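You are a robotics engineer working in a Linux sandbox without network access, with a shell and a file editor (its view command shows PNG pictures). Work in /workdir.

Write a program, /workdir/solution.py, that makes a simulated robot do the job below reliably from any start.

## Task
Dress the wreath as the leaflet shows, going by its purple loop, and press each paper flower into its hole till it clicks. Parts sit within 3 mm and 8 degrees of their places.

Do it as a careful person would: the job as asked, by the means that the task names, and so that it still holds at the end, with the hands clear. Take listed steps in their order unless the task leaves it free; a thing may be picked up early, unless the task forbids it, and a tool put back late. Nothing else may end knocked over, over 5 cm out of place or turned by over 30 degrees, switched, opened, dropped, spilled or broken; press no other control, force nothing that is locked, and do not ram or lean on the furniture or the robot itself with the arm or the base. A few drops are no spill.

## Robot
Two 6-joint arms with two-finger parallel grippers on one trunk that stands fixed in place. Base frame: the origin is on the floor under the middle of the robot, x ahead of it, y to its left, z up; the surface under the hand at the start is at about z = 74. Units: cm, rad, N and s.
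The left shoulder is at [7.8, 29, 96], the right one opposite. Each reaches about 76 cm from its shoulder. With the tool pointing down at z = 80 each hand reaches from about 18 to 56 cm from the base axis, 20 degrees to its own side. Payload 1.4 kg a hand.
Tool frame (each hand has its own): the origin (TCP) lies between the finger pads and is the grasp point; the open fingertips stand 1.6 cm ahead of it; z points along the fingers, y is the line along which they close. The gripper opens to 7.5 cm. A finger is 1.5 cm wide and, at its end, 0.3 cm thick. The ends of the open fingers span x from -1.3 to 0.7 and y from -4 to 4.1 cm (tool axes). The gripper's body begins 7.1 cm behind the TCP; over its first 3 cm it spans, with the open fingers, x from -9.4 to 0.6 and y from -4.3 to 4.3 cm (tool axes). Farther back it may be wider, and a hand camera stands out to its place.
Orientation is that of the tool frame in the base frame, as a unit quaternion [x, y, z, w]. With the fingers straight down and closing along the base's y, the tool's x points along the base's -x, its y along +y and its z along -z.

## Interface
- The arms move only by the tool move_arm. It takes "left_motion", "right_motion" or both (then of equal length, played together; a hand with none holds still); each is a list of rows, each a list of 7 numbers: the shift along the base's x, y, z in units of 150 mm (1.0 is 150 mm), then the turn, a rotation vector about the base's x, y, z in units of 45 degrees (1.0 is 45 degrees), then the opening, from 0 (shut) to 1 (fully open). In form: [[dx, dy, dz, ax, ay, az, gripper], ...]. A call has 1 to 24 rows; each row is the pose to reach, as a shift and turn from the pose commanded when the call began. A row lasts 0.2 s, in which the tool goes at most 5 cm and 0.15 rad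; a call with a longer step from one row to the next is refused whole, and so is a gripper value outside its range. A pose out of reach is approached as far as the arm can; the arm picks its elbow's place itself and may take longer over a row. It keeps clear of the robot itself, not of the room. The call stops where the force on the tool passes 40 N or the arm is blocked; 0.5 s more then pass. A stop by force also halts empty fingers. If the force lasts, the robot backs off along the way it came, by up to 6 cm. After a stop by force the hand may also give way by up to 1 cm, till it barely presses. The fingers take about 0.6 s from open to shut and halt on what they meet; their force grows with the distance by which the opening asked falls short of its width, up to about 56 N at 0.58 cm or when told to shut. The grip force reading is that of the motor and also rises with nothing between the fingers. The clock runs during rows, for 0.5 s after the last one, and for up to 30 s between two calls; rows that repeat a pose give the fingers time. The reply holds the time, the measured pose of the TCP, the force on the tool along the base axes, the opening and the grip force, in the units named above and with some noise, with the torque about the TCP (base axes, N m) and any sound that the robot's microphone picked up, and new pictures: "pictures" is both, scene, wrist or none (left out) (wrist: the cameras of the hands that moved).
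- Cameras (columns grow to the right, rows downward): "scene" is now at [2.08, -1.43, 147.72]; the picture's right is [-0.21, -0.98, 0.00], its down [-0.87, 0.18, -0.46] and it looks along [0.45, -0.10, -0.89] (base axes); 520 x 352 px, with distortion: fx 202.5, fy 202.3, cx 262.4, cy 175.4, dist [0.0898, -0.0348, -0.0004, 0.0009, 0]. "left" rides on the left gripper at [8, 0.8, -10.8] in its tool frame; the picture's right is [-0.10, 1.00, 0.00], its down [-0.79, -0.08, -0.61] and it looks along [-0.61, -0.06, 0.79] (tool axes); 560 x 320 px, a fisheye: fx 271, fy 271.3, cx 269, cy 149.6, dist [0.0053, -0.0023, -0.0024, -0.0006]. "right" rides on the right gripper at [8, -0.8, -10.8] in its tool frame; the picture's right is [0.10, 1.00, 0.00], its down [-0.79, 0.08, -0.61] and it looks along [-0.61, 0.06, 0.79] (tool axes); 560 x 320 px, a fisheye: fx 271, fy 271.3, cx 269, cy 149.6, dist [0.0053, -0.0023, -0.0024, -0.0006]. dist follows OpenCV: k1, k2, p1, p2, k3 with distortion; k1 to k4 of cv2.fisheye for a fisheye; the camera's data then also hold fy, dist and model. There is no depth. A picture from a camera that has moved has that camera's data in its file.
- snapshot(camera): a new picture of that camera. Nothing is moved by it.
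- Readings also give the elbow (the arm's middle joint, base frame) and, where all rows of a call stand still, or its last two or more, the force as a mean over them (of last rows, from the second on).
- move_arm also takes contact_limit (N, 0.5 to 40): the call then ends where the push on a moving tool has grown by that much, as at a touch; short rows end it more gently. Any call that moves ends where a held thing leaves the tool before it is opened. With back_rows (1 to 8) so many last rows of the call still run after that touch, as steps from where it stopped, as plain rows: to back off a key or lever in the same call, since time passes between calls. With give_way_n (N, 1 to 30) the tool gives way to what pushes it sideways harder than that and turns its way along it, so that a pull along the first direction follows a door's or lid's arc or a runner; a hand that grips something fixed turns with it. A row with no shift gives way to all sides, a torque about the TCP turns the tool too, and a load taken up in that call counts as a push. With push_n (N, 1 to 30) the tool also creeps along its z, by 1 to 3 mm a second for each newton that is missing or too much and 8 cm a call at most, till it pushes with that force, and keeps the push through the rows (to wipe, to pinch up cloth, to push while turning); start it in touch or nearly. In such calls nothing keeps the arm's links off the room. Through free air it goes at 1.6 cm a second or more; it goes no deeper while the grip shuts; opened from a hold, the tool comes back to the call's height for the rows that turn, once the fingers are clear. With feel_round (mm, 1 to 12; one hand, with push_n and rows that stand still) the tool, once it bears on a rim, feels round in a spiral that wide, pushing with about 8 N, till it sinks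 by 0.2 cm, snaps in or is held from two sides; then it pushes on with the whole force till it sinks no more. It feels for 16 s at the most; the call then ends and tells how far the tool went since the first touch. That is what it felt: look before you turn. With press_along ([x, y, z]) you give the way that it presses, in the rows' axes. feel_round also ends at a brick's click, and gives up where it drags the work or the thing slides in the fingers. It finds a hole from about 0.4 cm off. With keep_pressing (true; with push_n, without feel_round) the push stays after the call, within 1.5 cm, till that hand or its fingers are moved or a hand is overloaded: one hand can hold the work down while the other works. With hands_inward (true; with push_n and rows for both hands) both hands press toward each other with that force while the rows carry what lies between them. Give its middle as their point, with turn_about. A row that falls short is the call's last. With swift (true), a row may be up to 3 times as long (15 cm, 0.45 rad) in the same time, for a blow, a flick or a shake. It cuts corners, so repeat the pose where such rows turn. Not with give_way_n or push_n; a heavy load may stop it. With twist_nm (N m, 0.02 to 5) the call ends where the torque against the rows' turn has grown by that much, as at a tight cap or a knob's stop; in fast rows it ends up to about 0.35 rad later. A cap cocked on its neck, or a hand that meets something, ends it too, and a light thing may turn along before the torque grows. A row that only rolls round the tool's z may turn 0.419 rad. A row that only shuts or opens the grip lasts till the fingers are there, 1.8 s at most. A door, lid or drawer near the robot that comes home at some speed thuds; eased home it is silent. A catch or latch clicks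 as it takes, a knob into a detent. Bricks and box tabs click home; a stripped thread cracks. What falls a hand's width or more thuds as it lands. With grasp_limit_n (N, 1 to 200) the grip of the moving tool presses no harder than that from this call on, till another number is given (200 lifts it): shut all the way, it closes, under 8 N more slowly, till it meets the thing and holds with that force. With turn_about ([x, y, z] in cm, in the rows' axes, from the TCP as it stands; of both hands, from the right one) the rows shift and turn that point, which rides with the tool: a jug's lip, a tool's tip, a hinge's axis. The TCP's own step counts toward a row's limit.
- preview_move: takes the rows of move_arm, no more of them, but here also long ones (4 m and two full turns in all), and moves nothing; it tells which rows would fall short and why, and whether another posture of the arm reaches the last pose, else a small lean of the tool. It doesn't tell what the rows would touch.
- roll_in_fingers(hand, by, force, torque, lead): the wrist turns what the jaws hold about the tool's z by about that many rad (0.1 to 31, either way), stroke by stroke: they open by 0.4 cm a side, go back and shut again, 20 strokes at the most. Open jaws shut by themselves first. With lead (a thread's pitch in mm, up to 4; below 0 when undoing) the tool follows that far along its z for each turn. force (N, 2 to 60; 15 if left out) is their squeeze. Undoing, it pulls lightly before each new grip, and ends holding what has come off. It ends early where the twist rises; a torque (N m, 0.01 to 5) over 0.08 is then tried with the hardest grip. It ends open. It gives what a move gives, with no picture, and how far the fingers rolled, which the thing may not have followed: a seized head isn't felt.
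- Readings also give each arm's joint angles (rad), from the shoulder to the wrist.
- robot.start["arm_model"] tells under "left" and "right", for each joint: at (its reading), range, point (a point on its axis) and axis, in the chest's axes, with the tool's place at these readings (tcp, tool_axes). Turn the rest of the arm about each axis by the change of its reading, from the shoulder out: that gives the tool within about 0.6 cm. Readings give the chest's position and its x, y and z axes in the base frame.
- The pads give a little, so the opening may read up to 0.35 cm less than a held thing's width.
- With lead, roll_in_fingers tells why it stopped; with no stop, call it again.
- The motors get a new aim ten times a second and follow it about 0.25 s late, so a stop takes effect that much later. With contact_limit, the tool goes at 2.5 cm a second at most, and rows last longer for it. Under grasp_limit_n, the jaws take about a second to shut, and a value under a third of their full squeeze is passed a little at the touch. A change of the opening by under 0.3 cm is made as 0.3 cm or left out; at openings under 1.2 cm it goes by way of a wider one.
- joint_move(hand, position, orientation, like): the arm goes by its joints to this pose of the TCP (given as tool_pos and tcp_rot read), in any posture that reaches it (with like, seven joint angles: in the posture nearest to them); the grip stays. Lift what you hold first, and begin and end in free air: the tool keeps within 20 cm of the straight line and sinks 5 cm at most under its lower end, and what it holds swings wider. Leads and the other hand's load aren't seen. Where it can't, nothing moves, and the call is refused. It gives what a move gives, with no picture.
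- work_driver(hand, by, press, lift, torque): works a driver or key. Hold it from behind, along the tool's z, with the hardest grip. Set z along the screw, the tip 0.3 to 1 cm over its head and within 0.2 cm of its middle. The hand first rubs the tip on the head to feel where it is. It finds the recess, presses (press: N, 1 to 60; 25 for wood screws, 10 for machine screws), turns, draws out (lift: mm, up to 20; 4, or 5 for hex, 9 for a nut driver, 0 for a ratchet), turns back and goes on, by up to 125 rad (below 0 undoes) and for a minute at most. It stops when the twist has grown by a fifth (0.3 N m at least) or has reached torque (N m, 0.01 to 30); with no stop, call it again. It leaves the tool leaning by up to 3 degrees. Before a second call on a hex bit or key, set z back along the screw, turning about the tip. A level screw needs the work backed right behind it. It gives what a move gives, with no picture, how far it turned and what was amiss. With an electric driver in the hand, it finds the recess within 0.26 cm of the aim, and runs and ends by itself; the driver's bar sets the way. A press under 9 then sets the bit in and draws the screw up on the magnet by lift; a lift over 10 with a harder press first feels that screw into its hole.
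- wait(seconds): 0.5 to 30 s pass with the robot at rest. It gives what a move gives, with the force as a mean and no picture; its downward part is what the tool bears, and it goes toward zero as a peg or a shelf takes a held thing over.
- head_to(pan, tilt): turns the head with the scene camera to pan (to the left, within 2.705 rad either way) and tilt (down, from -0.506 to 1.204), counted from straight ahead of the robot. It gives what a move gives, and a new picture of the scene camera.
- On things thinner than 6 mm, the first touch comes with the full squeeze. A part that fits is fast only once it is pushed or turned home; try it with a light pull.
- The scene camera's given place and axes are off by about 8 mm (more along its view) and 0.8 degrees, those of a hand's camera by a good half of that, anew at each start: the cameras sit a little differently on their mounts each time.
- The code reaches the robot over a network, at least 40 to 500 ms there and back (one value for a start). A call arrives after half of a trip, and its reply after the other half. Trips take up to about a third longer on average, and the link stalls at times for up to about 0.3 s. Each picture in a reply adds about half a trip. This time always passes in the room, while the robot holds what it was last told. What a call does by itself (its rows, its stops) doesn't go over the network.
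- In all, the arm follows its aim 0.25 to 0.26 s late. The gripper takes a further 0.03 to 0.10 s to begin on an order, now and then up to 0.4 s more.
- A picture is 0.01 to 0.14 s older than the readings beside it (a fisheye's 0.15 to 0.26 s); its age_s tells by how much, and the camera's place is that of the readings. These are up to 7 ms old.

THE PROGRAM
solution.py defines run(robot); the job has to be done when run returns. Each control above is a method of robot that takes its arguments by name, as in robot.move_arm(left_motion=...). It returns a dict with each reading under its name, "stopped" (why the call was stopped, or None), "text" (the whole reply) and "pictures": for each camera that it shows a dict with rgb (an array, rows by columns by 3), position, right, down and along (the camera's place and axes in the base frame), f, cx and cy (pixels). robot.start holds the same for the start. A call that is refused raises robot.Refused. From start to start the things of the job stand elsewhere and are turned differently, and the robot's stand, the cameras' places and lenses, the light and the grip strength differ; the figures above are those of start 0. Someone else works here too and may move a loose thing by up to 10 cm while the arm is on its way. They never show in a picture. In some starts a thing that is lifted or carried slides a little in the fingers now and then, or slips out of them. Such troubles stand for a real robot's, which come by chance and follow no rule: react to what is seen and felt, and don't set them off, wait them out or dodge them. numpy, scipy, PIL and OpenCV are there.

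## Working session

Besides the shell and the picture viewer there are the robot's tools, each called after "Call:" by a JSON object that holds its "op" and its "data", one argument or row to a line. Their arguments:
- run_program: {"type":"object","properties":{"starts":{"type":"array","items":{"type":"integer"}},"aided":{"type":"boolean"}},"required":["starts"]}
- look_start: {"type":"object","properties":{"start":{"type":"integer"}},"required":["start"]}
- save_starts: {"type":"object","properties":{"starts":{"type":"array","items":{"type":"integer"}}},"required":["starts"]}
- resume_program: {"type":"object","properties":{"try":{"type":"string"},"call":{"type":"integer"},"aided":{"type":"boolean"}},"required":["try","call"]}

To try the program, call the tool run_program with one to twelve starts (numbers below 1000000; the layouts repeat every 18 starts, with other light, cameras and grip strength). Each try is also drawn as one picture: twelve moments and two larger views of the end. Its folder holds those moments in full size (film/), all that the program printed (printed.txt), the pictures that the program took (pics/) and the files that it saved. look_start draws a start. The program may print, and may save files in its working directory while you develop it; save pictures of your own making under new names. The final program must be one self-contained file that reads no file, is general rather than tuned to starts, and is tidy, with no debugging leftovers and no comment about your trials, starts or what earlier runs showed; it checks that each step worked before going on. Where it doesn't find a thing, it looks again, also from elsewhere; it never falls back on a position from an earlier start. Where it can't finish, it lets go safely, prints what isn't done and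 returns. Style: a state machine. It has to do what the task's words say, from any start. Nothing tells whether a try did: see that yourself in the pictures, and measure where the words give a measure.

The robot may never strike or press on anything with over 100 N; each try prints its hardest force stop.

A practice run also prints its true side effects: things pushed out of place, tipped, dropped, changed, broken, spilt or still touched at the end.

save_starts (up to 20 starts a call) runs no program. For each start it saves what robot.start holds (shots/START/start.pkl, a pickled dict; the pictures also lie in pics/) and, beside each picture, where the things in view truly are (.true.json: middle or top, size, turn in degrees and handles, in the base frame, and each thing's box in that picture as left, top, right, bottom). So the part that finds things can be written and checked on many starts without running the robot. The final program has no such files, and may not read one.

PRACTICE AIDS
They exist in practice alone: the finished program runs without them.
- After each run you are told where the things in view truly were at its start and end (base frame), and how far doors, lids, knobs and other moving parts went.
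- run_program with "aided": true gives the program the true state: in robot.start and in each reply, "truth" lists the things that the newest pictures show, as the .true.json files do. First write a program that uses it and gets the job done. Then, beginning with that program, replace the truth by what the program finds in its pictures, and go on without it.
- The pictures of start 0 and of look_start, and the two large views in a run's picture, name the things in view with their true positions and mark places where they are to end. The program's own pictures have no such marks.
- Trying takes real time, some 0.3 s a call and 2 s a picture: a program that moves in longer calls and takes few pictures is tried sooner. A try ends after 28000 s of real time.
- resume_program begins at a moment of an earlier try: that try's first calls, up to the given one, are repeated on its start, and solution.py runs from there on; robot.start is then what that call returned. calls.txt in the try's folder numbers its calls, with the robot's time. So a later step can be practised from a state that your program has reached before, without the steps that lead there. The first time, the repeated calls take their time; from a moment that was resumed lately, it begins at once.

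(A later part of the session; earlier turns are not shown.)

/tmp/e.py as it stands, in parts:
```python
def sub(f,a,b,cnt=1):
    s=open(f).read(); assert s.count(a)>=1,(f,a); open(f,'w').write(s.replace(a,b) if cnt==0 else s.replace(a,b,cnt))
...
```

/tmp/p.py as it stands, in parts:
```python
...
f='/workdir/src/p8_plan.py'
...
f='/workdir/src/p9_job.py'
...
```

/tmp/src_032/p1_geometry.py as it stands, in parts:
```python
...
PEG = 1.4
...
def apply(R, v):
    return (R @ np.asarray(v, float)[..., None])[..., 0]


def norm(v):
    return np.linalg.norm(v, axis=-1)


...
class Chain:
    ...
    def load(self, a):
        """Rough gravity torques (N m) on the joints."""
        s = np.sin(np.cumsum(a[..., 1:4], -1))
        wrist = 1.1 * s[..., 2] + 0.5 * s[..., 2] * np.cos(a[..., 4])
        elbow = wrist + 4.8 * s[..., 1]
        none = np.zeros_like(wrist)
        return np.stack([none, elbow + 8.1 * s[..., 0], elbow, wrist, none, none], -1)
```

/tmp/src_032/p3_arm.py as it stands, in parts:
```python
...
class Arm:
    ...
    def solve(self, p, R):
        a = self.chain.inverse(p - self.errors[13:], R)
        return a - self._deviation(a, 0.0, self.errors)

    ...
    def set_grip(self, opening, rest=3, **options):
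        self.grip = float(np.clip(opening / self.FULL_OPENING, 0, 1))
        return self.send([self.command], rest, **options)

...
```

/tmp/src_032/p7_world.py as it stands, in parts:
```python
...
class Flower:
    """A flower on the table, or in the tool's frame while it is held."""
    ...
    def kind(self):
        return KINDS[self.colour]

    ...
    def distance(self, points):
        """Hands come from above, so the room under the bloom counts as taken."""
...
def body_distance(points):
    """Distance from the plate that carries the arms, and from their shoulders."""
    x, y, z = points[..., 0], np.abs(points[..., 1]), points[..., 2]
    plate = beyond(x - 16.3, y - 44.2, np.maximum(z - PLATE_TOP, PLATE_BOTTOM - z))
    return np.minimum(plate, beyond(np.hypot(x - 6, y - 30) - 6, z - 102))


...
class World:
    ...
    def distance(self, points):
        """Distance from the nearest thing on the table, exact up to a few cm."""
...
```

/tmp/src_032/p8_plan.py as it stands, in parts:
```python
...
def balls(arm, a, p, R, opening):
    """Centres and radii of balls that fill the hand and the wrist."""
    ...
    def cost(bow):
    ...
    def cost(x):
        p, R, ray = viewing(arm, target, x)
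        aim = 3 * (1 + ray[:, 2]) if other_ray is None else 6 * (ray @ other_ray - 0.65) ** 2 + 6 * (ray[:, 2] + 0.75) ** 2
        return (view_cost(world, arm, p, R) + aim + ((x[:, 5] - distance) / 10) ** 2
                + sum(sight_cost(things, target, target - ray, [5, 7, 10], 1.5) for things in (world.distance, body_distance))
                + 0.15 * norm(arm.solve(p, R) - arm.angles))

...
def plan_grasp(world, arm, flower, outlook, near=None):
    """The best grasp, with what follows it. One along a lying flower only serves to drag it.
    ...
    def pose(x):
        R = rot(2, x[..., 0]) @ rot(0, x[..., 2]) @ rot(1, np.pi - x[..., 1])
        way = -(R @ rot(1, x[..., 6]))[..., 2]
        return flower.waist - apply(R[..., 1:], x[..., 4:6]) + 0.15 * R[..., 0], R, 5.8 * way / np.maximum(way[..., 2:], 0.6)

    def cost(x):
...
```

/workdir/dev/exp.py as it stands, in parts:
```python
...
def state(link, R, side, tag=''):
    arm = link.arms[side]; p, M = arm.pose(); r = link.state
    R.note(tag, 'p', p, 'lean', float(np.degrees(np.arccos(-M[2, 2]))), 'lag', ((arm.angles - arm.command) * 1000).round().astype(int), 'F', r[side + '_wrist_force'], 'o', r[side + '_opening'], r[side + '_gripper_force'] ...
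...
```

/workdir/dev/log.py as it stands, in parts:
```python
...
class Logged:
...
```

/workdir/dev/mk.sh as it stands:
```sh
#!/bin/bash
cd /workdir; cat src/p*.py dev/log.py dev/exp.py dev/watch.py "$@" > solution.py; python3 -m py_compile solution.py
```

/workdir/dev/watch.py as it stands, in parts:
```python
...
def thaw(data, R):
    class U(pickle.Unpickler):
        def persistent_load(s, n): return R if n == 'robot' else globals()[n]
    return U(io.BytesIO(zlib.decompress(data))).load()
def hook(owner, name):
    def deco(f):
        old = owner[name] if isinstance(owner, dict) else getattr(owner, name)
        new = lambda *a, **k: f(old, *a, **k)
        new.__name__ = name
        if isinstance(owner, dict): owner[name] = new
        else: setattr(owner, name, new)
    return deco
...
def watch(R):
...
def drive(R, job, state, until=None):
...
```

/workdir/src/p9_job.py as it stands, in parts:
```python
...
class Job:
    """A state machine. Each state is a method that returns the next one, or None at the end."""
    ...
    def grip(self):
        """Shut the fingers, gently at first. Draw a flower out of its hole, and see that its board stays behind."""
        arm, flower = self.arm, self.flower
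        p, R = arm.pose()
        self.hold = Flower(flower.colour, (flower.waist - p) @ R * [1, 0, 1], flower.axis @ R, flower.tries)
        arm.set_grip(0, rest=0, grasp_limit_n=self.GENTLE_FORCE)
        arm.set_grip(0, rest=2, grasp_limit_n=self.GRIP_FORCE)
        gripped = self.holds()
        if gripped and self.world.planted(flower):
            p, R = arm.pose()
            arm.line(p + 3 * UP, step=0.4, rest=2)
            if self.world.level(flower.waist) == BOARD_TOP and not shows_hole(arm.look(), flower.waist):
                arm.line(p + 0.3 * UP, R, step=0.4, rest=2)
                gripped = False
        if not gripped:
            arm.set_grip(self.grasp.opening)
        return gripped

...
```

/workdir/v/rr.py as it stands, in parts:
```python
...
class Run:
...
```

```bash
cd /workdir; for s in 283 157 445 481 337 355 391; do echo == $s; grep -E 'TAKE|DRAG|!!|locate True 2|locate False|APPROACH' runs/033_start$s/notes.txt | cut -c1-200; done
```

```text
== 283
69:    locate True 2 red [17.6 -8.9 76. ] t63 az84 tries 0.25 centre [ 17.5 -10.   75.4] truth rose  [17.9, -9.5, 75.2] t63
69: TAKE clock 137.4 left red [17.6 -8.9 76. ] t63 az84 tries 0.25 hole 14 cpu 26
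72:    locate True 2 red [17.6 -8.9 75.9] t63 az84 tries 0.25 centre [ 17.5 -10.   75.4] truth rose  [17.9, -9.5, 75.2] t63
75:    locate True 2 red [17.6 -8.9 75.9] t63 az84 tries 0.25 centre [ 17.5 -10.   75.4] truth rose  [17.9, -9.5, 75.2] t63
75: DRAG clock 158.0 left red [17.6 -8.9 75.9] t63 az84 tries 0.25 hole 14 cpu 31
76:    !! move_arm  ['heard: thud']
87:    locate False 1 red [21.5 -5.7 76. ] ? tries 1.5 centre [21.5 -5.7 76. ] truth chrys [20.1, -18.1, 76.2] t0
== 157
68:    locate True 2 red [17.5 -9.  76.1] t63 az83 tries 0.25 centre [ 17.4 -10.1  75.5] truth rose  [17.9, -9.5, 75.2] t63
68: TAKE clock 130.7 left red [17.5 -9.  76.1] t63 az83 tries 0.25 hole 14 cpu 22
74: DRAG clock 150.1 left red [17.5 -8.8 76. ] t63 az86 tries 0.25 hole 14 cpu 27
86:    locate False 1 red [22.4 -7.1 76.1] ? tries 1.5 centre [22.4 -7.1 76.1] truth rose  [17.3, -8.8, 75.2] t64
== 445
69:    locate True 2 red [17.5 -9.1 76. ] t63 az80 tries 0.25 centre [ 17.3 -10.2  75.4] truth rose  [17.9, -9.5, 75.2] t63
69: TAKE clock 120.8 left red [17.5 -9.1 76. ] t63 az80 tries 0.25 hole 14 cpu 23
75: DRAG clock 138.9 left red [17.5 -8.9 75.9] t63 az83 tries 0.25 hole 14 cpu 28
76:    !! move_arm  ['heard: thud, thud']
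87:    locate False 1 red [21.6 -6.3 76.2] ? tries 1.5 centre [21.6 -6.3 76.2] truth chrys [20.1, -18.1, 76.2] t0
== 481
68:    locate True 2 red [17.6 -8.9 76. ] t63 az83 tries 0.25 centre [ 17.4 -10.   75.5] truth rose  [17.9, -9.5, 75.2] t63
68: TAKE clock 134.8 left red [17.6 -8.9 76. ] t63 az83 tries 0.25 hole 14 cpu 27
71:    locate True 2 red [17.6 -8.9 76. ] t63 az83 tries 0.25 centre [ 17.4 -10.   75.4] truth rose  [17.9, -9.5, 75.2] t63
74:    locate True 2 red [17.6 -8.9 76. ] t63 az83 tries 0.25 centre [ 17.4 -10.   75.4] truth rose  [17.9, -9.5, 75.2] t63
74: DRAG clock 154.4 left red [17.6 -8.9 76. ] t63 az83 tries 0.25 hole 14 cpu 31
86:    locate False 1 red [22.  -6.5 76.1] ? tries 1.5 centre [22.  -6.5 76.1] truth rose  [17.3, -8.8, 75.2] t64
== 337
70:    locate True 2 red [17.4 -8.9 75.9] t63 az83 tries 0.25 centre [ 17.3 -10.   75.3] truth rose  [17.9, -9.5, 75.2] t63
70: TAKE clock 130.5 left red [17.4 -8.9 75.9] t63 az83 tries 0.25 hole 14 cpu 23
73:    locate True 2 red [17.4 -8.9 75.9] t63 az83 tries 0.25 centre [ 17.3 -10.   75.3] truth rose  [17.9, -9.5, 75.2] t63
76:    locate True 2 red [17.4 -8.9 75.9] t63 az83 tries 0.25 centre [ 17.3 -10.   75.3] truth rose  [17.9, -9.5, 75.2] t63
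76: DRAG clock 149.0 left red [17.4 -8.9 75.9] t63 az83 tries 0.25 hole 14 cpu 27
91:    locate True 2 red [18.2 -7.8 75.9] t63 az84 tries 1.5 centre [18.1 -8.9 75.3] truth rose  [18.5, -8.5, 75.2] t64
91: TAKE clock 187.4 left red [18.2 -7.8 75.9] t63 az84 tries 1.5 hole 14 cpu 37
94:    locate True 2 red [18.2 -7.8 75.9] t63 az85 tries 1.5 centre [18.1 -8.9 75.3] truth rose  [18.5, -8.5, 75.2] t64
97:    locate True 2 red [18.2 -7.8 75.9] t63 az85 tries 1.5 centre [18.1 -8.9 75.3] truth rose  [18.5, -8.5, 75.2] t64
97: DRAG clock 206.1 left red [18.2 -7.8 75.9] t63 az85 tries 1.5 hole 14 cpu 41
112:    locate True 2 red [21.8 -6.2 75.8] t63 az92 tries 2.75 centre [21.9 -7.3 75.3] truth rose  [22.2, -6.9, 75.2] t64
120:    locate True 2 red [22.2 -5.  75.8] t63 az94 tries 3.0 centre [22.2 -6.1 75.2] truth rose  [22.2, -6.9, 75.2] t64
120: TAKE clock 271.0 right red [22.2 -5.  75.8] t63 az94 tries 3.0 hole 14 cpu 63
130: APPROACH clock 301.2 right red [22.  -5.  75.8] t63 az93 tries 3.0 hole 14 cpu 70
== 355
69:    locate True 2 red [17.6 -8.9 75.9] t63 az80 tries 0.25 centre [ 17.4 -10.   75.4] truth rose  [17.9, -9.5, 75.2] t63
69: TAKE clock 132.8 left red [17.6 -8.9 75.9] t63 az80 tries 0.25 hole 14 cpu 22
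72:    locate True 2 red [17.6 -8.9 75.9] t63 az80 tries 0.25 centre [ 17.4 -10.   75.4] truth rose  [17.9, -9.5, 75.2] t63
75:    locate True 2 red [17.6 -8.9 75.9] t63 az80 tries 0.25 centre [ 17.4 -10.   75.4] truth rose  [17.9, -9.5, 75.2] t63
75: DRAG clock 152.3 left red [17.6 -8.9 75.9] t63 az80 tries 0.25 hole 14 cpu 26
90:    locate True 2 red [17.7 -8.1 75.8] t63 az83 tries 1.5 centre [17.6 -9.2 75.3] truth rose  [18.0, -8.9, 75.2] t64
90: TAKE clock 192.5 left red [17.7 -8.1 75.8] t63 az83 tries 1.5 hole 14 cpu 36
93:    locate True 2 red [17.7 -8.1 75.8] t63 az83 tries 1.5 centre [17.6 -9.2 75.2] truth rose  [18.0, -8.9, 75.2] t64
96:    locate True 2 red [17.7 -8.1 75.8] t63 az83 tries 1.5 centre [17.6 -9.2 75.2] truth rose  [18.0, -8.9, 75.2] t64
96: DRAG clock 211.4 left red [17.7 -8.1 75.8] t63 az83 tries 1.5 hole 14 cpu 40
111:    locate True 2 red [18.  -7.3 75.9] t63 az85 tries 2.75 centre [17.9 -8.4 75.3] truth rose  [18.4, -8.2, 75.2] t64
111: TAKE clock 251.4 left red [18.  -7.3 75.9] t63 az85 tries 2.75 hole 14 cpu 49
114:    locate True 2 red [18.  -7.3 75.9] t63 az85 tries 2.75 centre [17.9 -8.5 75.3] truth rose  [18.4, -8.2, 75.2] t64
117:    locate True 2 red [18.  -7.3 75.9] t63 az85 tries 2.75 centre [17.9 -8.5 75.3] truth rose  [18.4, -8.2, 75.2] t64
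117: DRAG clock 271.5 left red [18.  -7.3 75.9] t63 az85 tries 2.75 hole 14 cpu 54
132:    locate True 2 red [18.8 -7.1 75.9] t63 az68 tries 4.0 centre [18.3 -8.1 75.3] truth rose  [18.7, -7.9, 75.2] t64
132: TAKE clock 312.6 left red [18.8 -7.1 75.9] t63 az68 tries 4.0 hole 14 cpu 66
142: APPROACH clock 342.2 left red [18.7 -7.3 75.8] t63 az68 tries 4.0 hole 14 cpu 71
== 391
68:    locate True 2 red [17.6 -9.  76. ] t63 az85 tries 0.25 centre [ 17.5 -10.1  75.4] truth rose  [17.9, -9.5, 75.2] t63
68: TAKE clock 144.8 left red [17.6 -9.  76. ] t63 az85 tries 0.25 hole 14 cpu 24
71:    locate True 2 red [17.5 -9.  76. ] t63 az85 tries 0.25 centre [ 17.4 -10.1  75.4] truth rose  [17.9, -9.5, 75.2] t63
74:    locate True 2 red [17.5 -9.  76. ] t63 az85 tries 0.25 centre [ 17.4 -10.1  75.4] truth rose  [17.9, -9.5, 75.2] t63
74: DRAG clock 165.7 left red [17.5 -9.  76. ] t63 az85 tries 0.25 hole 14 cpu 29
89:    locate True 2 red [17.6 -8.  76. ] t63 az74 tries 1.5 centre [17.3 -9.1 75.4] truth rose  [17.6, -8.7, 75.2] t64
89: TAKE clock 207.5 left red [17.6 -8.  76. ] t63 az74 tries 1.5 hole 14 cpu 38
92:    locate True 2 red [17.6 -8.1 76. ] t63 az74 tries 1.5 centre [17.3 -9.1 75.4] truth rose  [17.6, -8.7, 75.2] t64
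95:    locate True 2 red [17.6 -8.1 76. ] t63 az74 tries 1.5 centre [17.3 -9.1 75.4] truth rose  [17.6, -8.7, 75.2] t64
95: DRAG clock 227.1 left red [17.6 -8.1 76. ] t63 az74 tries 1.5 hole 14 cpu 42
110:    locate True 2 red [17.5 -7.  76.1] t63 az59 tries 2.75 centre [16.9 -7.9 75.5] truth rose  [17.3, -7.7, 75.2] t64
110: TAKE clock 266.7 left red [17.5 -7.  76.1] t63 az59 tries 2.75 hole 14 cpu 52
120: APPROACH clock 296.2 left red [17.3 -7.  75.9] t63 az64 tries 2.75 hole 14 cpu 57
```

```bash
cd /workdir; cat v/x7.py; cat v/x13.py; for s in 283 157 445 481 337 355 16933 409 427 463; do n=$(grep -m1 DRAG runs/033_start$s/notes.txt | cut -d: -f1); echo == $s; python3 v/x7.py 033_start$s left $((n-2)) $((n+3)) | cut -c1-220; done; grep -n "KINDS\b\|CALYX_PROFILE\|^PEG" src/p[1-4]*.py | head
```

```text
exec(open('/workdir/v/rr.py').read())
r=Run(sys.argv[1]); s=sys.argv[2]; j=r.job(int(sys.argv[3])); arm=j.link.arms[s]
for i in range(int(sys.argv[3]),int(sys.argv[4])):
    n,k,rep=r.L[i]
    if n=='snapshot': continue
    a=r.meta[i][s][0]; p,M=arm.chain.forward(a); c,rad=balls(arm,a,p,M,r.meta[i][s][2]); b=body_distance(c)-rad
    m=np.array(k.get(s+'_motion',[[0]*7]))
    print(i,n,len(m),'first',15*m[0,:3],'last',15*m[-1,:3],'tcp',p,'lean',deg(np.arccos(-M[2,2])),'body',b.min().round(2),b.argmin(),'F',rep[s+'_wrist_force'],'t',rep['clock'],[e[-95:] for e in extra(rep)])
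exec(open('/workdir/v/rr.py').read())
for run,call in (('028_start16933',655),('028_start16933',936),('031_start67',69)):
    fr=pickle.load(open(f'/workdir/runs/{run}/frozen.pkl','rb'))
    j=thaw([f for f in fr if f[0]==call and f[1]=='take'][0][2],None); w=j.world; f=j.flower
    print(run,call, [on_plan(w.table,np.array([[x,-9.]]))[0].round(1) for x in range(16,28)])
    for arm in j.arms:
        arm.failures=[]; g=plan_grasp(w,arm,f,j.outlook); arm.angles=arm.solve(g.p,g.R); arm.link.state[arm.side+'_opening']=3.5
        w.flowers.remove(f); p,R=plan_drag(w,arm); 
        c,r=balls(arm,arm.solve(p,R),p,R,5.); gap=w.distance(c)-r; b=body_distance(c)-r
        print('  ',arm.side,g.cost.round(1),p-g.p,np.degrees(Rotation.from_matrix(R@g.R.T).as_rotvec()),'gap',gap.min().round(2),gap.argmin(),'body',b.min().round(2),b.argmin()); w.flowers.append(f)
== 283
73 move_arm 4 first [ 0.03  0.08 -0.56] last [ 0.4  -0.71 -0.4 ] tcp [19.56 -9.99 82.43] lean 18 body 1.97 18 F [-4.5, 9.6, 0.1] t 154.8 []
74 move_arm 12 first [-0.22 -0.29 -0.67] last [-2.39  0.3  -6.45] tcp [17.66 -9.56 76.49] lean 18 body 1.14 47 F [0.5, -0.1, 2.7] t 158.0 []
76 move_arm 1 first [0. 0. 0.] last [0. 0. 0.] tcp [17.45 -9.44 76.19] lean 18 body 0.81 47 F [-0.5, 0.9, 1.9] t 164.6 ['heard: thud']
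77 move_arm 1 first [0. 0. 0.] last [0. 0. 0.] tcp [17.44 -9.42 76.15] lean 18 body 0.78 47 F [0.3, 0.1, 2.0] t 165.5 []
== 157
72 move_arm 3 first [-0.12 -0.66  1.22] last [-1.51 -0.16  0.96] tcp [20.28 -8.87 82.37] lean 20 body 2.81 0 F [6.5, -6.7, -1.0] t 146.8 []
73 move_arm 13 first [-0.44  0.93 -2.21] last [-3.39  0.54 -7.96] tcp [17.52 -9.4  76.55] lean 20 body 1.29 47 F [0.3, -0.1, 2.9] t 150.1 []
75 move_arm 1 first [0. 0. 0.] last [0. 0. 0.] tcp [17.21 -9.23 76.26] lean 21 body 0.98 47 F [-0.7, 3.6, 4.0] t 154.4 []
76 move_arm 1 first [0. 0. 0.] last [0. 0. 0.] tcp [17.28 -9.26 76.35] lean 21 body 1.11 47 F [0.3, 0.1, 1.0] t 155.8 []
== 445
73 move_arm 2 first [ 0.22 -0.33  0.94] last [-0.65 -0.56  0.91] tcp [19.07 -9.56 82.21] lean 20 body 1.52 18 F [5.7, -9.1, -2.0] t 135.8 []
74 move_arm 12 first [-0.78  0.48 -2.1 ] last [-2.64  0.59 -7.76] tcp [17.32 -9.65 76.48] lean 20 body 1.16 47 F [0.7, -0.6, 2.7] t 138.9 []
76 move_arm 1 first [0. 0. 0.] last [0. 0. 0.] tcp [17.14 -9.53 76.17] lean 20 body 0.88 47 F [0.9, 0.7, 2.3] t 145.2 ['heard: thud, thud']
77 move_arm 1 first [0. 0. 0.] last [0. 0. 0.] tcp [17.14 -9.53 76.17] lean 20 body 0.88 47 F [0.6, 0.4, 3.5] t 146.1 []
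== 481
72 move_arm 3 first [ 0.49  0.26 -0.5 ] last [ 1.87  0.39 -0.57] tcp [20.42 -9.79 82.59] lean 18 body 2.82 18 F [-6.5, 10.1, 1.3] t 151.1 []
73 move_arm 13 first [-0.81 -0.34 -0.42] last [-3.87  0.08 -6.34] tcp [17.59 -9.5  76.63] lean 18 body 1.2 47 F [0.8, 0.2, 2.6] t 154.4 []
75 move_arm 1 first [0. 0. 0.] last [0. 0. 0.] tcp [17.19 -9.41 76.57] lean 20 body 0.99 29 F [-0.1, 4.0, 4.4] t 158.8 []
76 move_arm 1 first [0. 0. 0.] last [0. 0. 0.] tcp [17.2  -9.42 76.68] lean 20 body 1.01 29 F [-0.1, 0.6, 0.9] t 160.2 []
== 337
74 move_arm 3 first [-0.19 -0.63  1.2 ] last [-1.16 -0.29  0.87] tcp [18.95 -9.21 82.34] lean 19 body 1.49 18 F [4.3, -5.8, -1.3] t 145.9 []
75 move_arm 12 first [-0.25  0.68 -2.25] last [-1.89  0.68 -7.94] tcp [17.42 -9.38 76.62] lean 19 body 1.12 47 F [0.5, -0.5, 2.9] t 149.0 []
77 move_arm 1 first [0. 0. 0.] last [0. 0. 0.] tcp [17.28 -9.65 76.65] lean 20 body 1.08 25 F [1.2, -0.4, 3.7] t 155.7 []
78 move_arm 1 first [0. 0. 0.] last [0. 0. 0.] tcp [17.17 -9.67 76.63] lean 20 body 1.01 25 F [0.8, -0.4, 3.8] t 156.6 []
== 355
73 move_arm 2 first [ 0.01  0.   -0.51] last [-0.35 -0.15 -0.76] tcp [19.13 -9.76 82.52] lean 18 body 1.55 18 F [-5.7, 8.7, 0.5] t 149.1 []
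74 move_arm 12 first [-0.15 -0.01 -0.63] last [-1.87  0.43 -6.46] tcp [17.36 -9.44 76.68] lean 18 body 0.96 29 F [-0.2, 2.1, 3.3] t 152.3 []
76 move_arm 1 first [0. 0. 0.] last [0. 0. 0.] tcp [17.31 -9.83 76.7 ] lean 18 body 1.0 25 F [1.4, -0.9, 4.5] t 159.1 []
77 move_arm 1 first [0. 0. 0.] last [0. 0. 0.] tcp [17.3  -9.84 76.71] lean 18 body 0.99 25 F [2.8, -0.5, 4.2] t 160.1 []
== 16933
73 move_arm 3 first [-0.14 -0.55  1.15] last [-1.18 -0.49  0.71] tcp [19.   -9.12 82.39] lean 19 body 1.45 18 F [7.0, -8.6, -1.1] t 148.8 []
74 move_arm 12 first [-0.3   0.7  -2.09] last [-2.03  0.63 -7.95] tcp [17.5  -9.26 76.35] lean 19 body 1.06 47 F [1.2, -0.4, 2.9] t 151.9 []
76 move_arm 1 first [0. 0. 0.] last [0. 0. 0.] tcp [17.2  -9.15 76.21] lean 20 body 0.83 47 F [0.4, 0.4, 2.3] t 156.4 []
77 move_arm 1 first [0. 0. 0.] last [0. 0. 0.] tcp [17.2  -9.15 76.21] lean 20 body 0.83 47 F [0.8, 0.4, 3.4] t 157.3 []
== 409
75 move_arm 8 first [ 1.66 -1.06  2.61] last [ 3.07 -0.75  8.87] tcp [19.24 -9.85 82.64] lean 19 body 1.71 18 F [-0.3, -1.6, -3.9] t 141.2 []
76 move_arm 12 first [-1.21  0.4  -2.87] last [-3.38  0.71 -8.69] tcp [17.2  -9.49 76.55] lean 19 body 1.0 29 F [0.4, 1.4, 2.3] t 144.2 []
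78 move_arm 1 first [0. 0. 0.] last [0. 0. 0.] tcp [17.15 -9.59 76.46] lean 19 body 0.9 47 F [-1.9, 3.1, 2.8] t 148.3 []
79 move_arm 1 first [0. 0. 0.] last [0. 0. 0.] tcp [17.19 -9.58 76.46] lean 19 body 0.93 47 F [1.7, 1.2, 2.2] t 149.4 []
== 427
71 move_arm 2 first [ 0.61 -0.2   0.93] last [0.83 0.   0.92] tcp [19.37 -9.41 82.28] lean 19 body 1.88 18 F [5.1, -9.7, -1.9] t 157.5 []
72 move_arm 12 first [-1.24  0.32 -2.07] last [-3.28  0.31 -7.74] tcp [17.65 -9.5  76.5 ] lean 19 body 1.31 47 F [1.3, -0.5, 2.8] t 160.8 []
74 move_arm 1 first [0. 0. 0.] last [0. 0. 0.] tcp [17.34 -9.35 76.17] lean 20 body 0.93 47 F [-0.3, 1.3, 1.8] t 165.2 []
75 move_arm 1 first [0. 0. 0.] last [0. 0. 0.] tcp [17.34 -9.35 76.17] lean 20 body 0.93 47 F [-0.8, 2.0, 1.5] t 166.3 []
== 463
73 move_arm 3 first [ 0.31 -0.37  0.99] last [-0.24 -0.38  0.91] tcp [19.1  -8.63 82.35] lean 20 body 1.56 0 F [5.1, -7.9, -2.3] t 142.9 []
74 move_arm 12 first [-0.73  0.74 -2.14] last [-2.51  0.04 -7.85] tcp [17.45 -9.42 76.63] lean 20 body 1.14 47 F [1.0, 0.2, 2.6] t 146.1 []
76 move_arm 1 first [0. 0. 0.] last [0. 0. 0.] tcp [17.24 -9.64 76.7 ] lean 21 body 1.01 25 F [1.4, 1.0, 4.8] t 152.6 []
77 move_arm 1 first [0. 0. 0.] last [0. 0. 0.] tcp [17.21 -9.66 76.72] lean 21 body 0.98 25 F [0.6, 1.1, 3.6] t 153.5 []
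src/p1_geometry.py:38:PEG = 1.4
src/p1_geometry.py:44:PEG_PROFILE = np.array([[0, 0.12], [0.15, 0.21], [0.35, 0.27], [1.0, 0.27]])
src/p1_geometry.py:46:CALYX_PROFILE = np.array([[PEG, 0.45], [2.4, 0.93]])
src/p1_geometry.py:52:KINDS = {"red": ROSE, "white": ROSE,
```

```bash
cd /workdir; sed -n 25,62p src/p1_geometry.py; cat v/rr.py | head -40; python3 - <<'E'
import sys; sys.argv=['x']
exec(open('/workdir/v/rr.py').read())
import re
for s in (283,157,445,481,337,355,16933,409,427,463,373,391):
    r=Run(f'033_start{s}')
    for line in open(f'/workdir/runs/033_start{s}/notes.txt'):
        if 'DRAG' in line:
            n=int(line.split(':')[0]); out=[]
            for i in range(n-1,n+5):
                nm,k,rep=r.L[i]
                if nm=='move_arm': out.append((i,rep['left_opening'],rep['left_gripper_force'],round(rep['clock'],1)))
            print(s,out)
E
```

```text
from scipy.spatial.transform import Rotation

SIDES = ("left", "right")
UP = np.array([0.0, 0.0, 1.0])
RANDOM = np.random.default_rng(0)

# Sizes of the work, in cm.
TABLE_Z = 74.0
PLATE_BOTTOM, PLATE_TOP = 79.4, 87.3
RING_TOP = TABLE_Z + 1.9
RING_RADIUS = 10.8
HOLES = 15
EYELET_WIDTH = 1.3
PEG = 1.4
BOARD_TOP = TABLE_Z + 2.2
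BOARD_HALF = np.array([13.5, 6.0])
BOARD_PITCH = 7.5

# Profiles are rows of height over the peg's tip and radius.
PEG_PROFILE = np.array([[0, 0.12], [0.15, 0.21], [0.35, 0.27], [1.0, 0.27]])
COLLAR_PROFILE = np.array([[1.47, 0.59], [1.75, 0.6]])
CALYX_PROFILE = np.array([[PEG, 0.45], [2.4, 0.93]])

# A kind of flower: its bloom as seen, the height and width of the bloom's widest ring, its whole height,
# and the tilts at which it comes to rest when it falls onto its peg and when it falls away from it.
Kind = namedtuple("Kind", "bloom waist width height lying sideways")
ROSE = Kind(np.array([[2.24, 0.94], [3.33, 1.72], [3.92, 1.75], [4.53, 0.72]]), 3.6, 3.8, 4.7, 1.1, 1.76)
KINDS = {"red": ROSE, "white": ROSE,
         "pink": Kind(np.array([[2.53, 1.32], [3.03, 2.08], [3.88, 2.28], [4.9, 0.95]]), 3.5, 4.7, 5.0, 0.98, np.pi),
         "blue": Kind(np.array([[2.48, 1.49], [3.46, 2.17], [4.3, 2.04], [5.1, 1.03]]), 3.6, 4.5, 5.2, 0.98, np.pi),
         "yellow": Kind(np.array([[2.32, 1.57], [2.5, 1.72], [3.35, 1.46], [4.15, 0.76]]), 2.7, 3.8, 4.4, 0.91, 1.99)}

# Colours as their shares of red and blue, once the table's wood has been brought to WOOD.
WOOD = np.array([153.0, 125.0, 86.0])
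TINTS = {"pink": (0.45, 0.33), "blue": (0.22, 0.45), "yellow": (0.50, 0.08), "red": (0.63, 0.20),
         "white": (0.335, 0.325), "purple": (0.33, 0.44), "green": (0.31, 0.21),
         "wood": (0.425, 0.235), "shaded wood": (0.49, 0.18), "shaded pink": (0.58, 0.31)}

exec(open('/workdir/v/load.py').read())
for f in ('log','exp','watch'): exec(open(f'/workdir/dev/{f}.py').read())
exec(open('/tmp/fix.py').read())
class Run:
    def __init__(s,name):
        s.name=name; d='/workdir/runs/'+name; s.frozen=pickle.load(open(d+'/frozen.pkl','rb')); j=s.job(10**6); s.L=[]; s.meta={}
        s.arms=j.link.arms
        for i,n,k,r,link in replay(d):
            s.L.append((n,k,r)); s.meta[i]={sd:(a.angles.copy(),a.heading.copy(),a.opening) for sd,a in link.arms.items()}
    def job(s,i): return thaw([f for f in s.frozen if f[0]<=i][-1][2],None)
    def view(s,i):
        (c,p),=s.L[i][2]['pictures'].items()
        if c=='scene': v=View(p); v.position+=s.job(i).scene_shift; return v
        a=s.arms[c]; a.angles,a.heading,o=s.meta[i][c]; a.link.state=dict(a.link.state); a.link.state[c+'_opening']=o
        return View(p,a)
    def truth(s,i): return s.L[i][2].get('truth',[])
def u8(x): return np.clip(x,0,255).astype(np.uint8)
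def views(r):
    V=pickle.load(open(f'/workdir/runs/{r.name}/views.pkl','rb'))
    return [(i,n,*[Flower(**x) if isinstance(x,dict) else x for x in a]) for i,n,*a in V]
def nearest(r,i,p,name='head'):
    T=[t for t in r.truth(i) if name in t['name']]
    return min(T,key=lambda t:norm(np.array(t['centre'])-p)) if T else None
283 [(74, 7.41, 0.1, 158.0), (76, 0.0, 30.2, 164.6), (77, 0.0, 30.4, 165.5), (78, 0.0, 30.4, 171.1), (79, 1.09, 0.1, 172.6)]
157 [(73, 7.5, 0.1, 150.1), (75, 4.3, 4.9, 154.4), (76, 4.28, 4.3, 155.8), (77, 3.95, 0.1, 161.2), (78, 5.05, 0.0, 162.7)]
445 [(74, 7.49, 0.0, 138.9), (76, 0.0, 10.1, 145.2), (77, 0.0, 9.9, 146.1), (78, 0.0, 10.0, 151.6), (79, 1.09, 0.1, 153.0)]
481 [(73, 7.5, 0.1, 154.4), (75, 4.31, 4.3, 158.8), (76, 4.28, 3.6, 160.2), (77, 4.14, 0.1, 165.8), (78, 5.24, 0.0, 167.4)]
337 [(75, 7.21, 0.1, 149.0), (77, 3.94, 4.0, 155.7), (78, 3.94, 3.7, 156.6), (79, 3.84, 0.0, 162.2), (80, 4.93, 0.1, 163.7)]
337 [(96, 6.9, 0.0, 206.1), (98, 3.94, 2.8, 212.6), (99, 3.94, 2.3, 213.9), (100, 3.57, 0.7, 219.5), (101, 4.66, 0.0, 221.0)]
355 [(74, 7.41, 0.0, 152.3), (76, 4.08, 4.0, 159.1), (77, 4.08, 4.0, 160.1), (78, 3.91, 0.1, 165.7), (79, 5.03, 0.1, 167.5)]
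355 [(95, 7.21, 0.1, 211.4), (97, 3.91, 3.8, 218.2), (98, 3.88, 4.0, 219.5), (99, 3.81, 0.2, 225.2), (100, 4.93, 0.1, 226.7)]
355 [(116, 7.51, 0.1, 271.5), (118, 3.98, 6.4, 278.5), (119, 3.94, 5.6, 280.4), (120, 3.84, 0.0, 285.9), (121, 4.96, 0.1, 287.4)]
16933 [(74, 7.3, 0.0, 151.9), (76, 4.41, 6.7, 156.4), (77, 4.41, 6.2, 157.3), (78, 4.41, 6.5, 163.0), (79, 5.51, 0.1, 164.6)]
409 [(76, 7.51, 0.0, 144.2), (78, 4.4, 5.8, 148.3), (79, 4.4, 5.9, 149.4), (80, 4.29, 0.2, 152.2)]
427 [(72, 7.49, 0.0, 160.8), (74, 4.33, 7.5, 165.2), (75, 4.33, 7.2, 166.3), (76, 4.33, 7.9, 172.2), (77, 5.42, 0.1, 173.9)]
463 [(74, 7.0, 0.1, 146.1), (76, 3.62, 6.7, 152.6), (77, 3.6, 6.6, 153.5), (78, 3.55, 4.1, 158.3), (79, 4.64, 0.0, 159.8)]
373 [(73, 6.9, 0.0, 135.6), (75, 4.28, 7.4, 139.0), (76, 4.23, 4.5, 140.7), (77, 4.15, 0.1, 146.4), (78, 5.24, 0.0, 147.8)]
373 [(94, 6.9, 0.0, 190.2), (96, 3.59, 6.8, 197.6), (97, 3.59, 6.5, 198.8), (98, 3.55, 5.4, 202.9), (99, 4.66, 0.0, 204.3)]
391 [(73, 7.5, 0.0, 165.7), (75, 4.28, 3.8, 173.0), (76, 4.28, 3.3, 174.1), (77, 4.14, 0.1, 179.8), (78, 5.24, 0.1, 181.5)]
391 [(94, 7.49, 0.1, 227.1), (96, 4.28, 8.3, 231.6), (97, 4.22, 4.9, 233.5), (98, 4.13, 0.2, 239.3), (99, 5.23, 0.1, 240.9)]
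```

```bash
cd /workdir; python3 - <<'E'
exec(open('/tmp/e.py').read())
sub('/workdir/src/p8_plan.py','''        return flower.waist - apply(R[..., 1:], x[..., 4:6]) + 0.15 * R[..., 0], R, 5.8 * way / np.maximum(way[..., 2:], 0.6)
''','''        hook = 0.15 + 0.6 * (flower.axis @ R)[..., 1:2] ** 2  # along a flower, a fingertip gets behind its peg
        return flower.waist - apply(R[..., 1:], x[..., 4:6]) + hook * R[..., 0], R, 5.8 * way / np.maximum(way[..., 2:], 0.6)
''')
sub('/workdir/src/p9_job.py','''        arm.set_grip(0, rest=0, grasp_limit_n=self.GENTLE_FORCE)
        arm.set_grip(arm.opening - 0.2, rest=0)  # fingers that went on shutting would flick a slipping flower away
''','''        arm.set_grip(flower.kind.height - PEG, rest=0, grasp_limit_n=self.GENTLE_FORCE)  # shutting farther would flick it away
''')
E
cat v/load.py; cat > v/x15.py <<'E'
exec(open('/workdir/v/rr.py').read())
for run in sys.argv[1:]:
    fr=pickle.load(open(f'/workdir/runs/{run}/frozen.pkl','rb'))
    j=thaw([f for f in fr if f[1]=='take'][0][2],None); w=j.world; f=j.flower
    print(run,f.waist,f.axis)
    for arm in j.arms:
        arm.failures=[]; g=plan_grasp(w,arm,f,j.outlook)
        c,r=balls(arm,arm.solve(g.p,g.R),g.p,g.R,g.opening); gap=w.distance(c)-r; b=body_distance(c)-r
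        corner=g.p+g.R@[-0.5,0,1.6]
        print('  ',arm.side,g.cost.round(1),g.p,g.numbers,'y',g.R[:,1],'corner',corner,'gap',gap.min().round(2),gap.argmin(),'body',b.min().round(2),b.argmin())
E
python3 v/x15.py 033_start283 033_start445 033_start157
```

```text
import glob,pickle,sys,warnings
for f in sorted(glob.glob('/workdir/src/p*.py')): exec(compile(open(f).read(),f,'exec'))
np.set_printoptions(suppress=True,linewidth=220,precision=2)
sys.path.insert(0,'/workdir/v')
from mont import mont
class R0: pass
def replay(run):
    "yields (index,name,kwargs,reply,link)"
    L=pickle.load(open(run+'/log.pkl','rb')); r0=R0(); r0.start=L[0][2]; link=Link(r0)
    for i,e in enumerate(L):
        r=e[2]
        if 'clock' in r:
            link.state=r
            for a in link.arms.values(): a.update()
        yield i,e[0],e[1],r,link
033_start283 [17.6  -8.86 75.95] [0.1  0.89 0.45]
   left 15.6 [17.2  -8.92 76.63] [-0.01 -0.39  0.01  6.43  0.06  0.48  0.04] y [0.01 1.   0.01] corner [17.06 -8.91 74.96] gap 0.17 19 body 1.19 7
   right 17.4 [17.23 -9.1  76.68] [-0.05 -0.41 -0.03  5.81  0.28  0.52  0.07] y [ 0.05  1.   -0.03] corner [17.05 -9.14 75.02] gap 0.22 42 body 1.02 25
033_start445 [17.53 -9.08 75.95] [0.15 0.88 0.45]
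   left 16.2 [17.2  -9.03 76.75] [-0.02 -0.44  0.04  7.45 -0.08  0.57  0.21] y [0.02 1.   0.04] corner [16.97 -8.95 75.09] gap 0.31 19 body 1.11 7
   right 17.5 [17.23 -8.92 76.74] [-0.08 -0.52  0.06  7.38 -0.18  0.52  0.1 ] y [0.08 1.   0.06] corner [16.89 -8.79 75.1 ] gap 0.01 42 body 1.27 25
033_start157 [17.54 -8.97 76.08] [0.11 0.88 0.45]
   left 15.5 [17.16 -8.86 76.79] [-0.02 -0.42  0.02  7.49 -0.12  0.49  0.06] y [0.02 1.   0.02] corner [16.97 -8.82 75.12] gap 0.33 19 body 1.09 7
   right 17.6 [17.22 -9.1  76.87] [-0.07 -0.48  0.05  6.82  0.11  0.56  0.06] y [0.07 1.   0.05] corner [16.92 -8.99 75.23] gap -0.01 42 body 1.1 25
```

```bash
cd /workdir; cat > dev/e17.py <<'E'
def run(robot):
    R = Logged(robot); watch(R); job = Job(R); once = []
    @hook(World, 'note_blooms')
    def _(old, s, v):
        old(s, v)
        if not once:
            once.append(1); job.order = [14] + [k for k in job.order if k != 14]
            s.flowers = [f for f in s.flowers if f.colour != 'red' or (19.5 < f.waist[0] < 58)]
            s.flowers.append(Flower('red', np.array([17.5, -8.5, 76.8])))
        for f in s.flowers:
            if f.colour != 'red' or norm(f.waist[:2] - [18, -8]) > 9: f.tries = 50
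    @hook(World, 'missing')
    def _(old, s): return 0
    drive(R, job, job.prepare, lambda j, n: (n == 'survey' and j.link.state['clock'] > 450) or n == 'approach')
E
dev/mk.sh dev/e17.py
```

```text
(no output)
```

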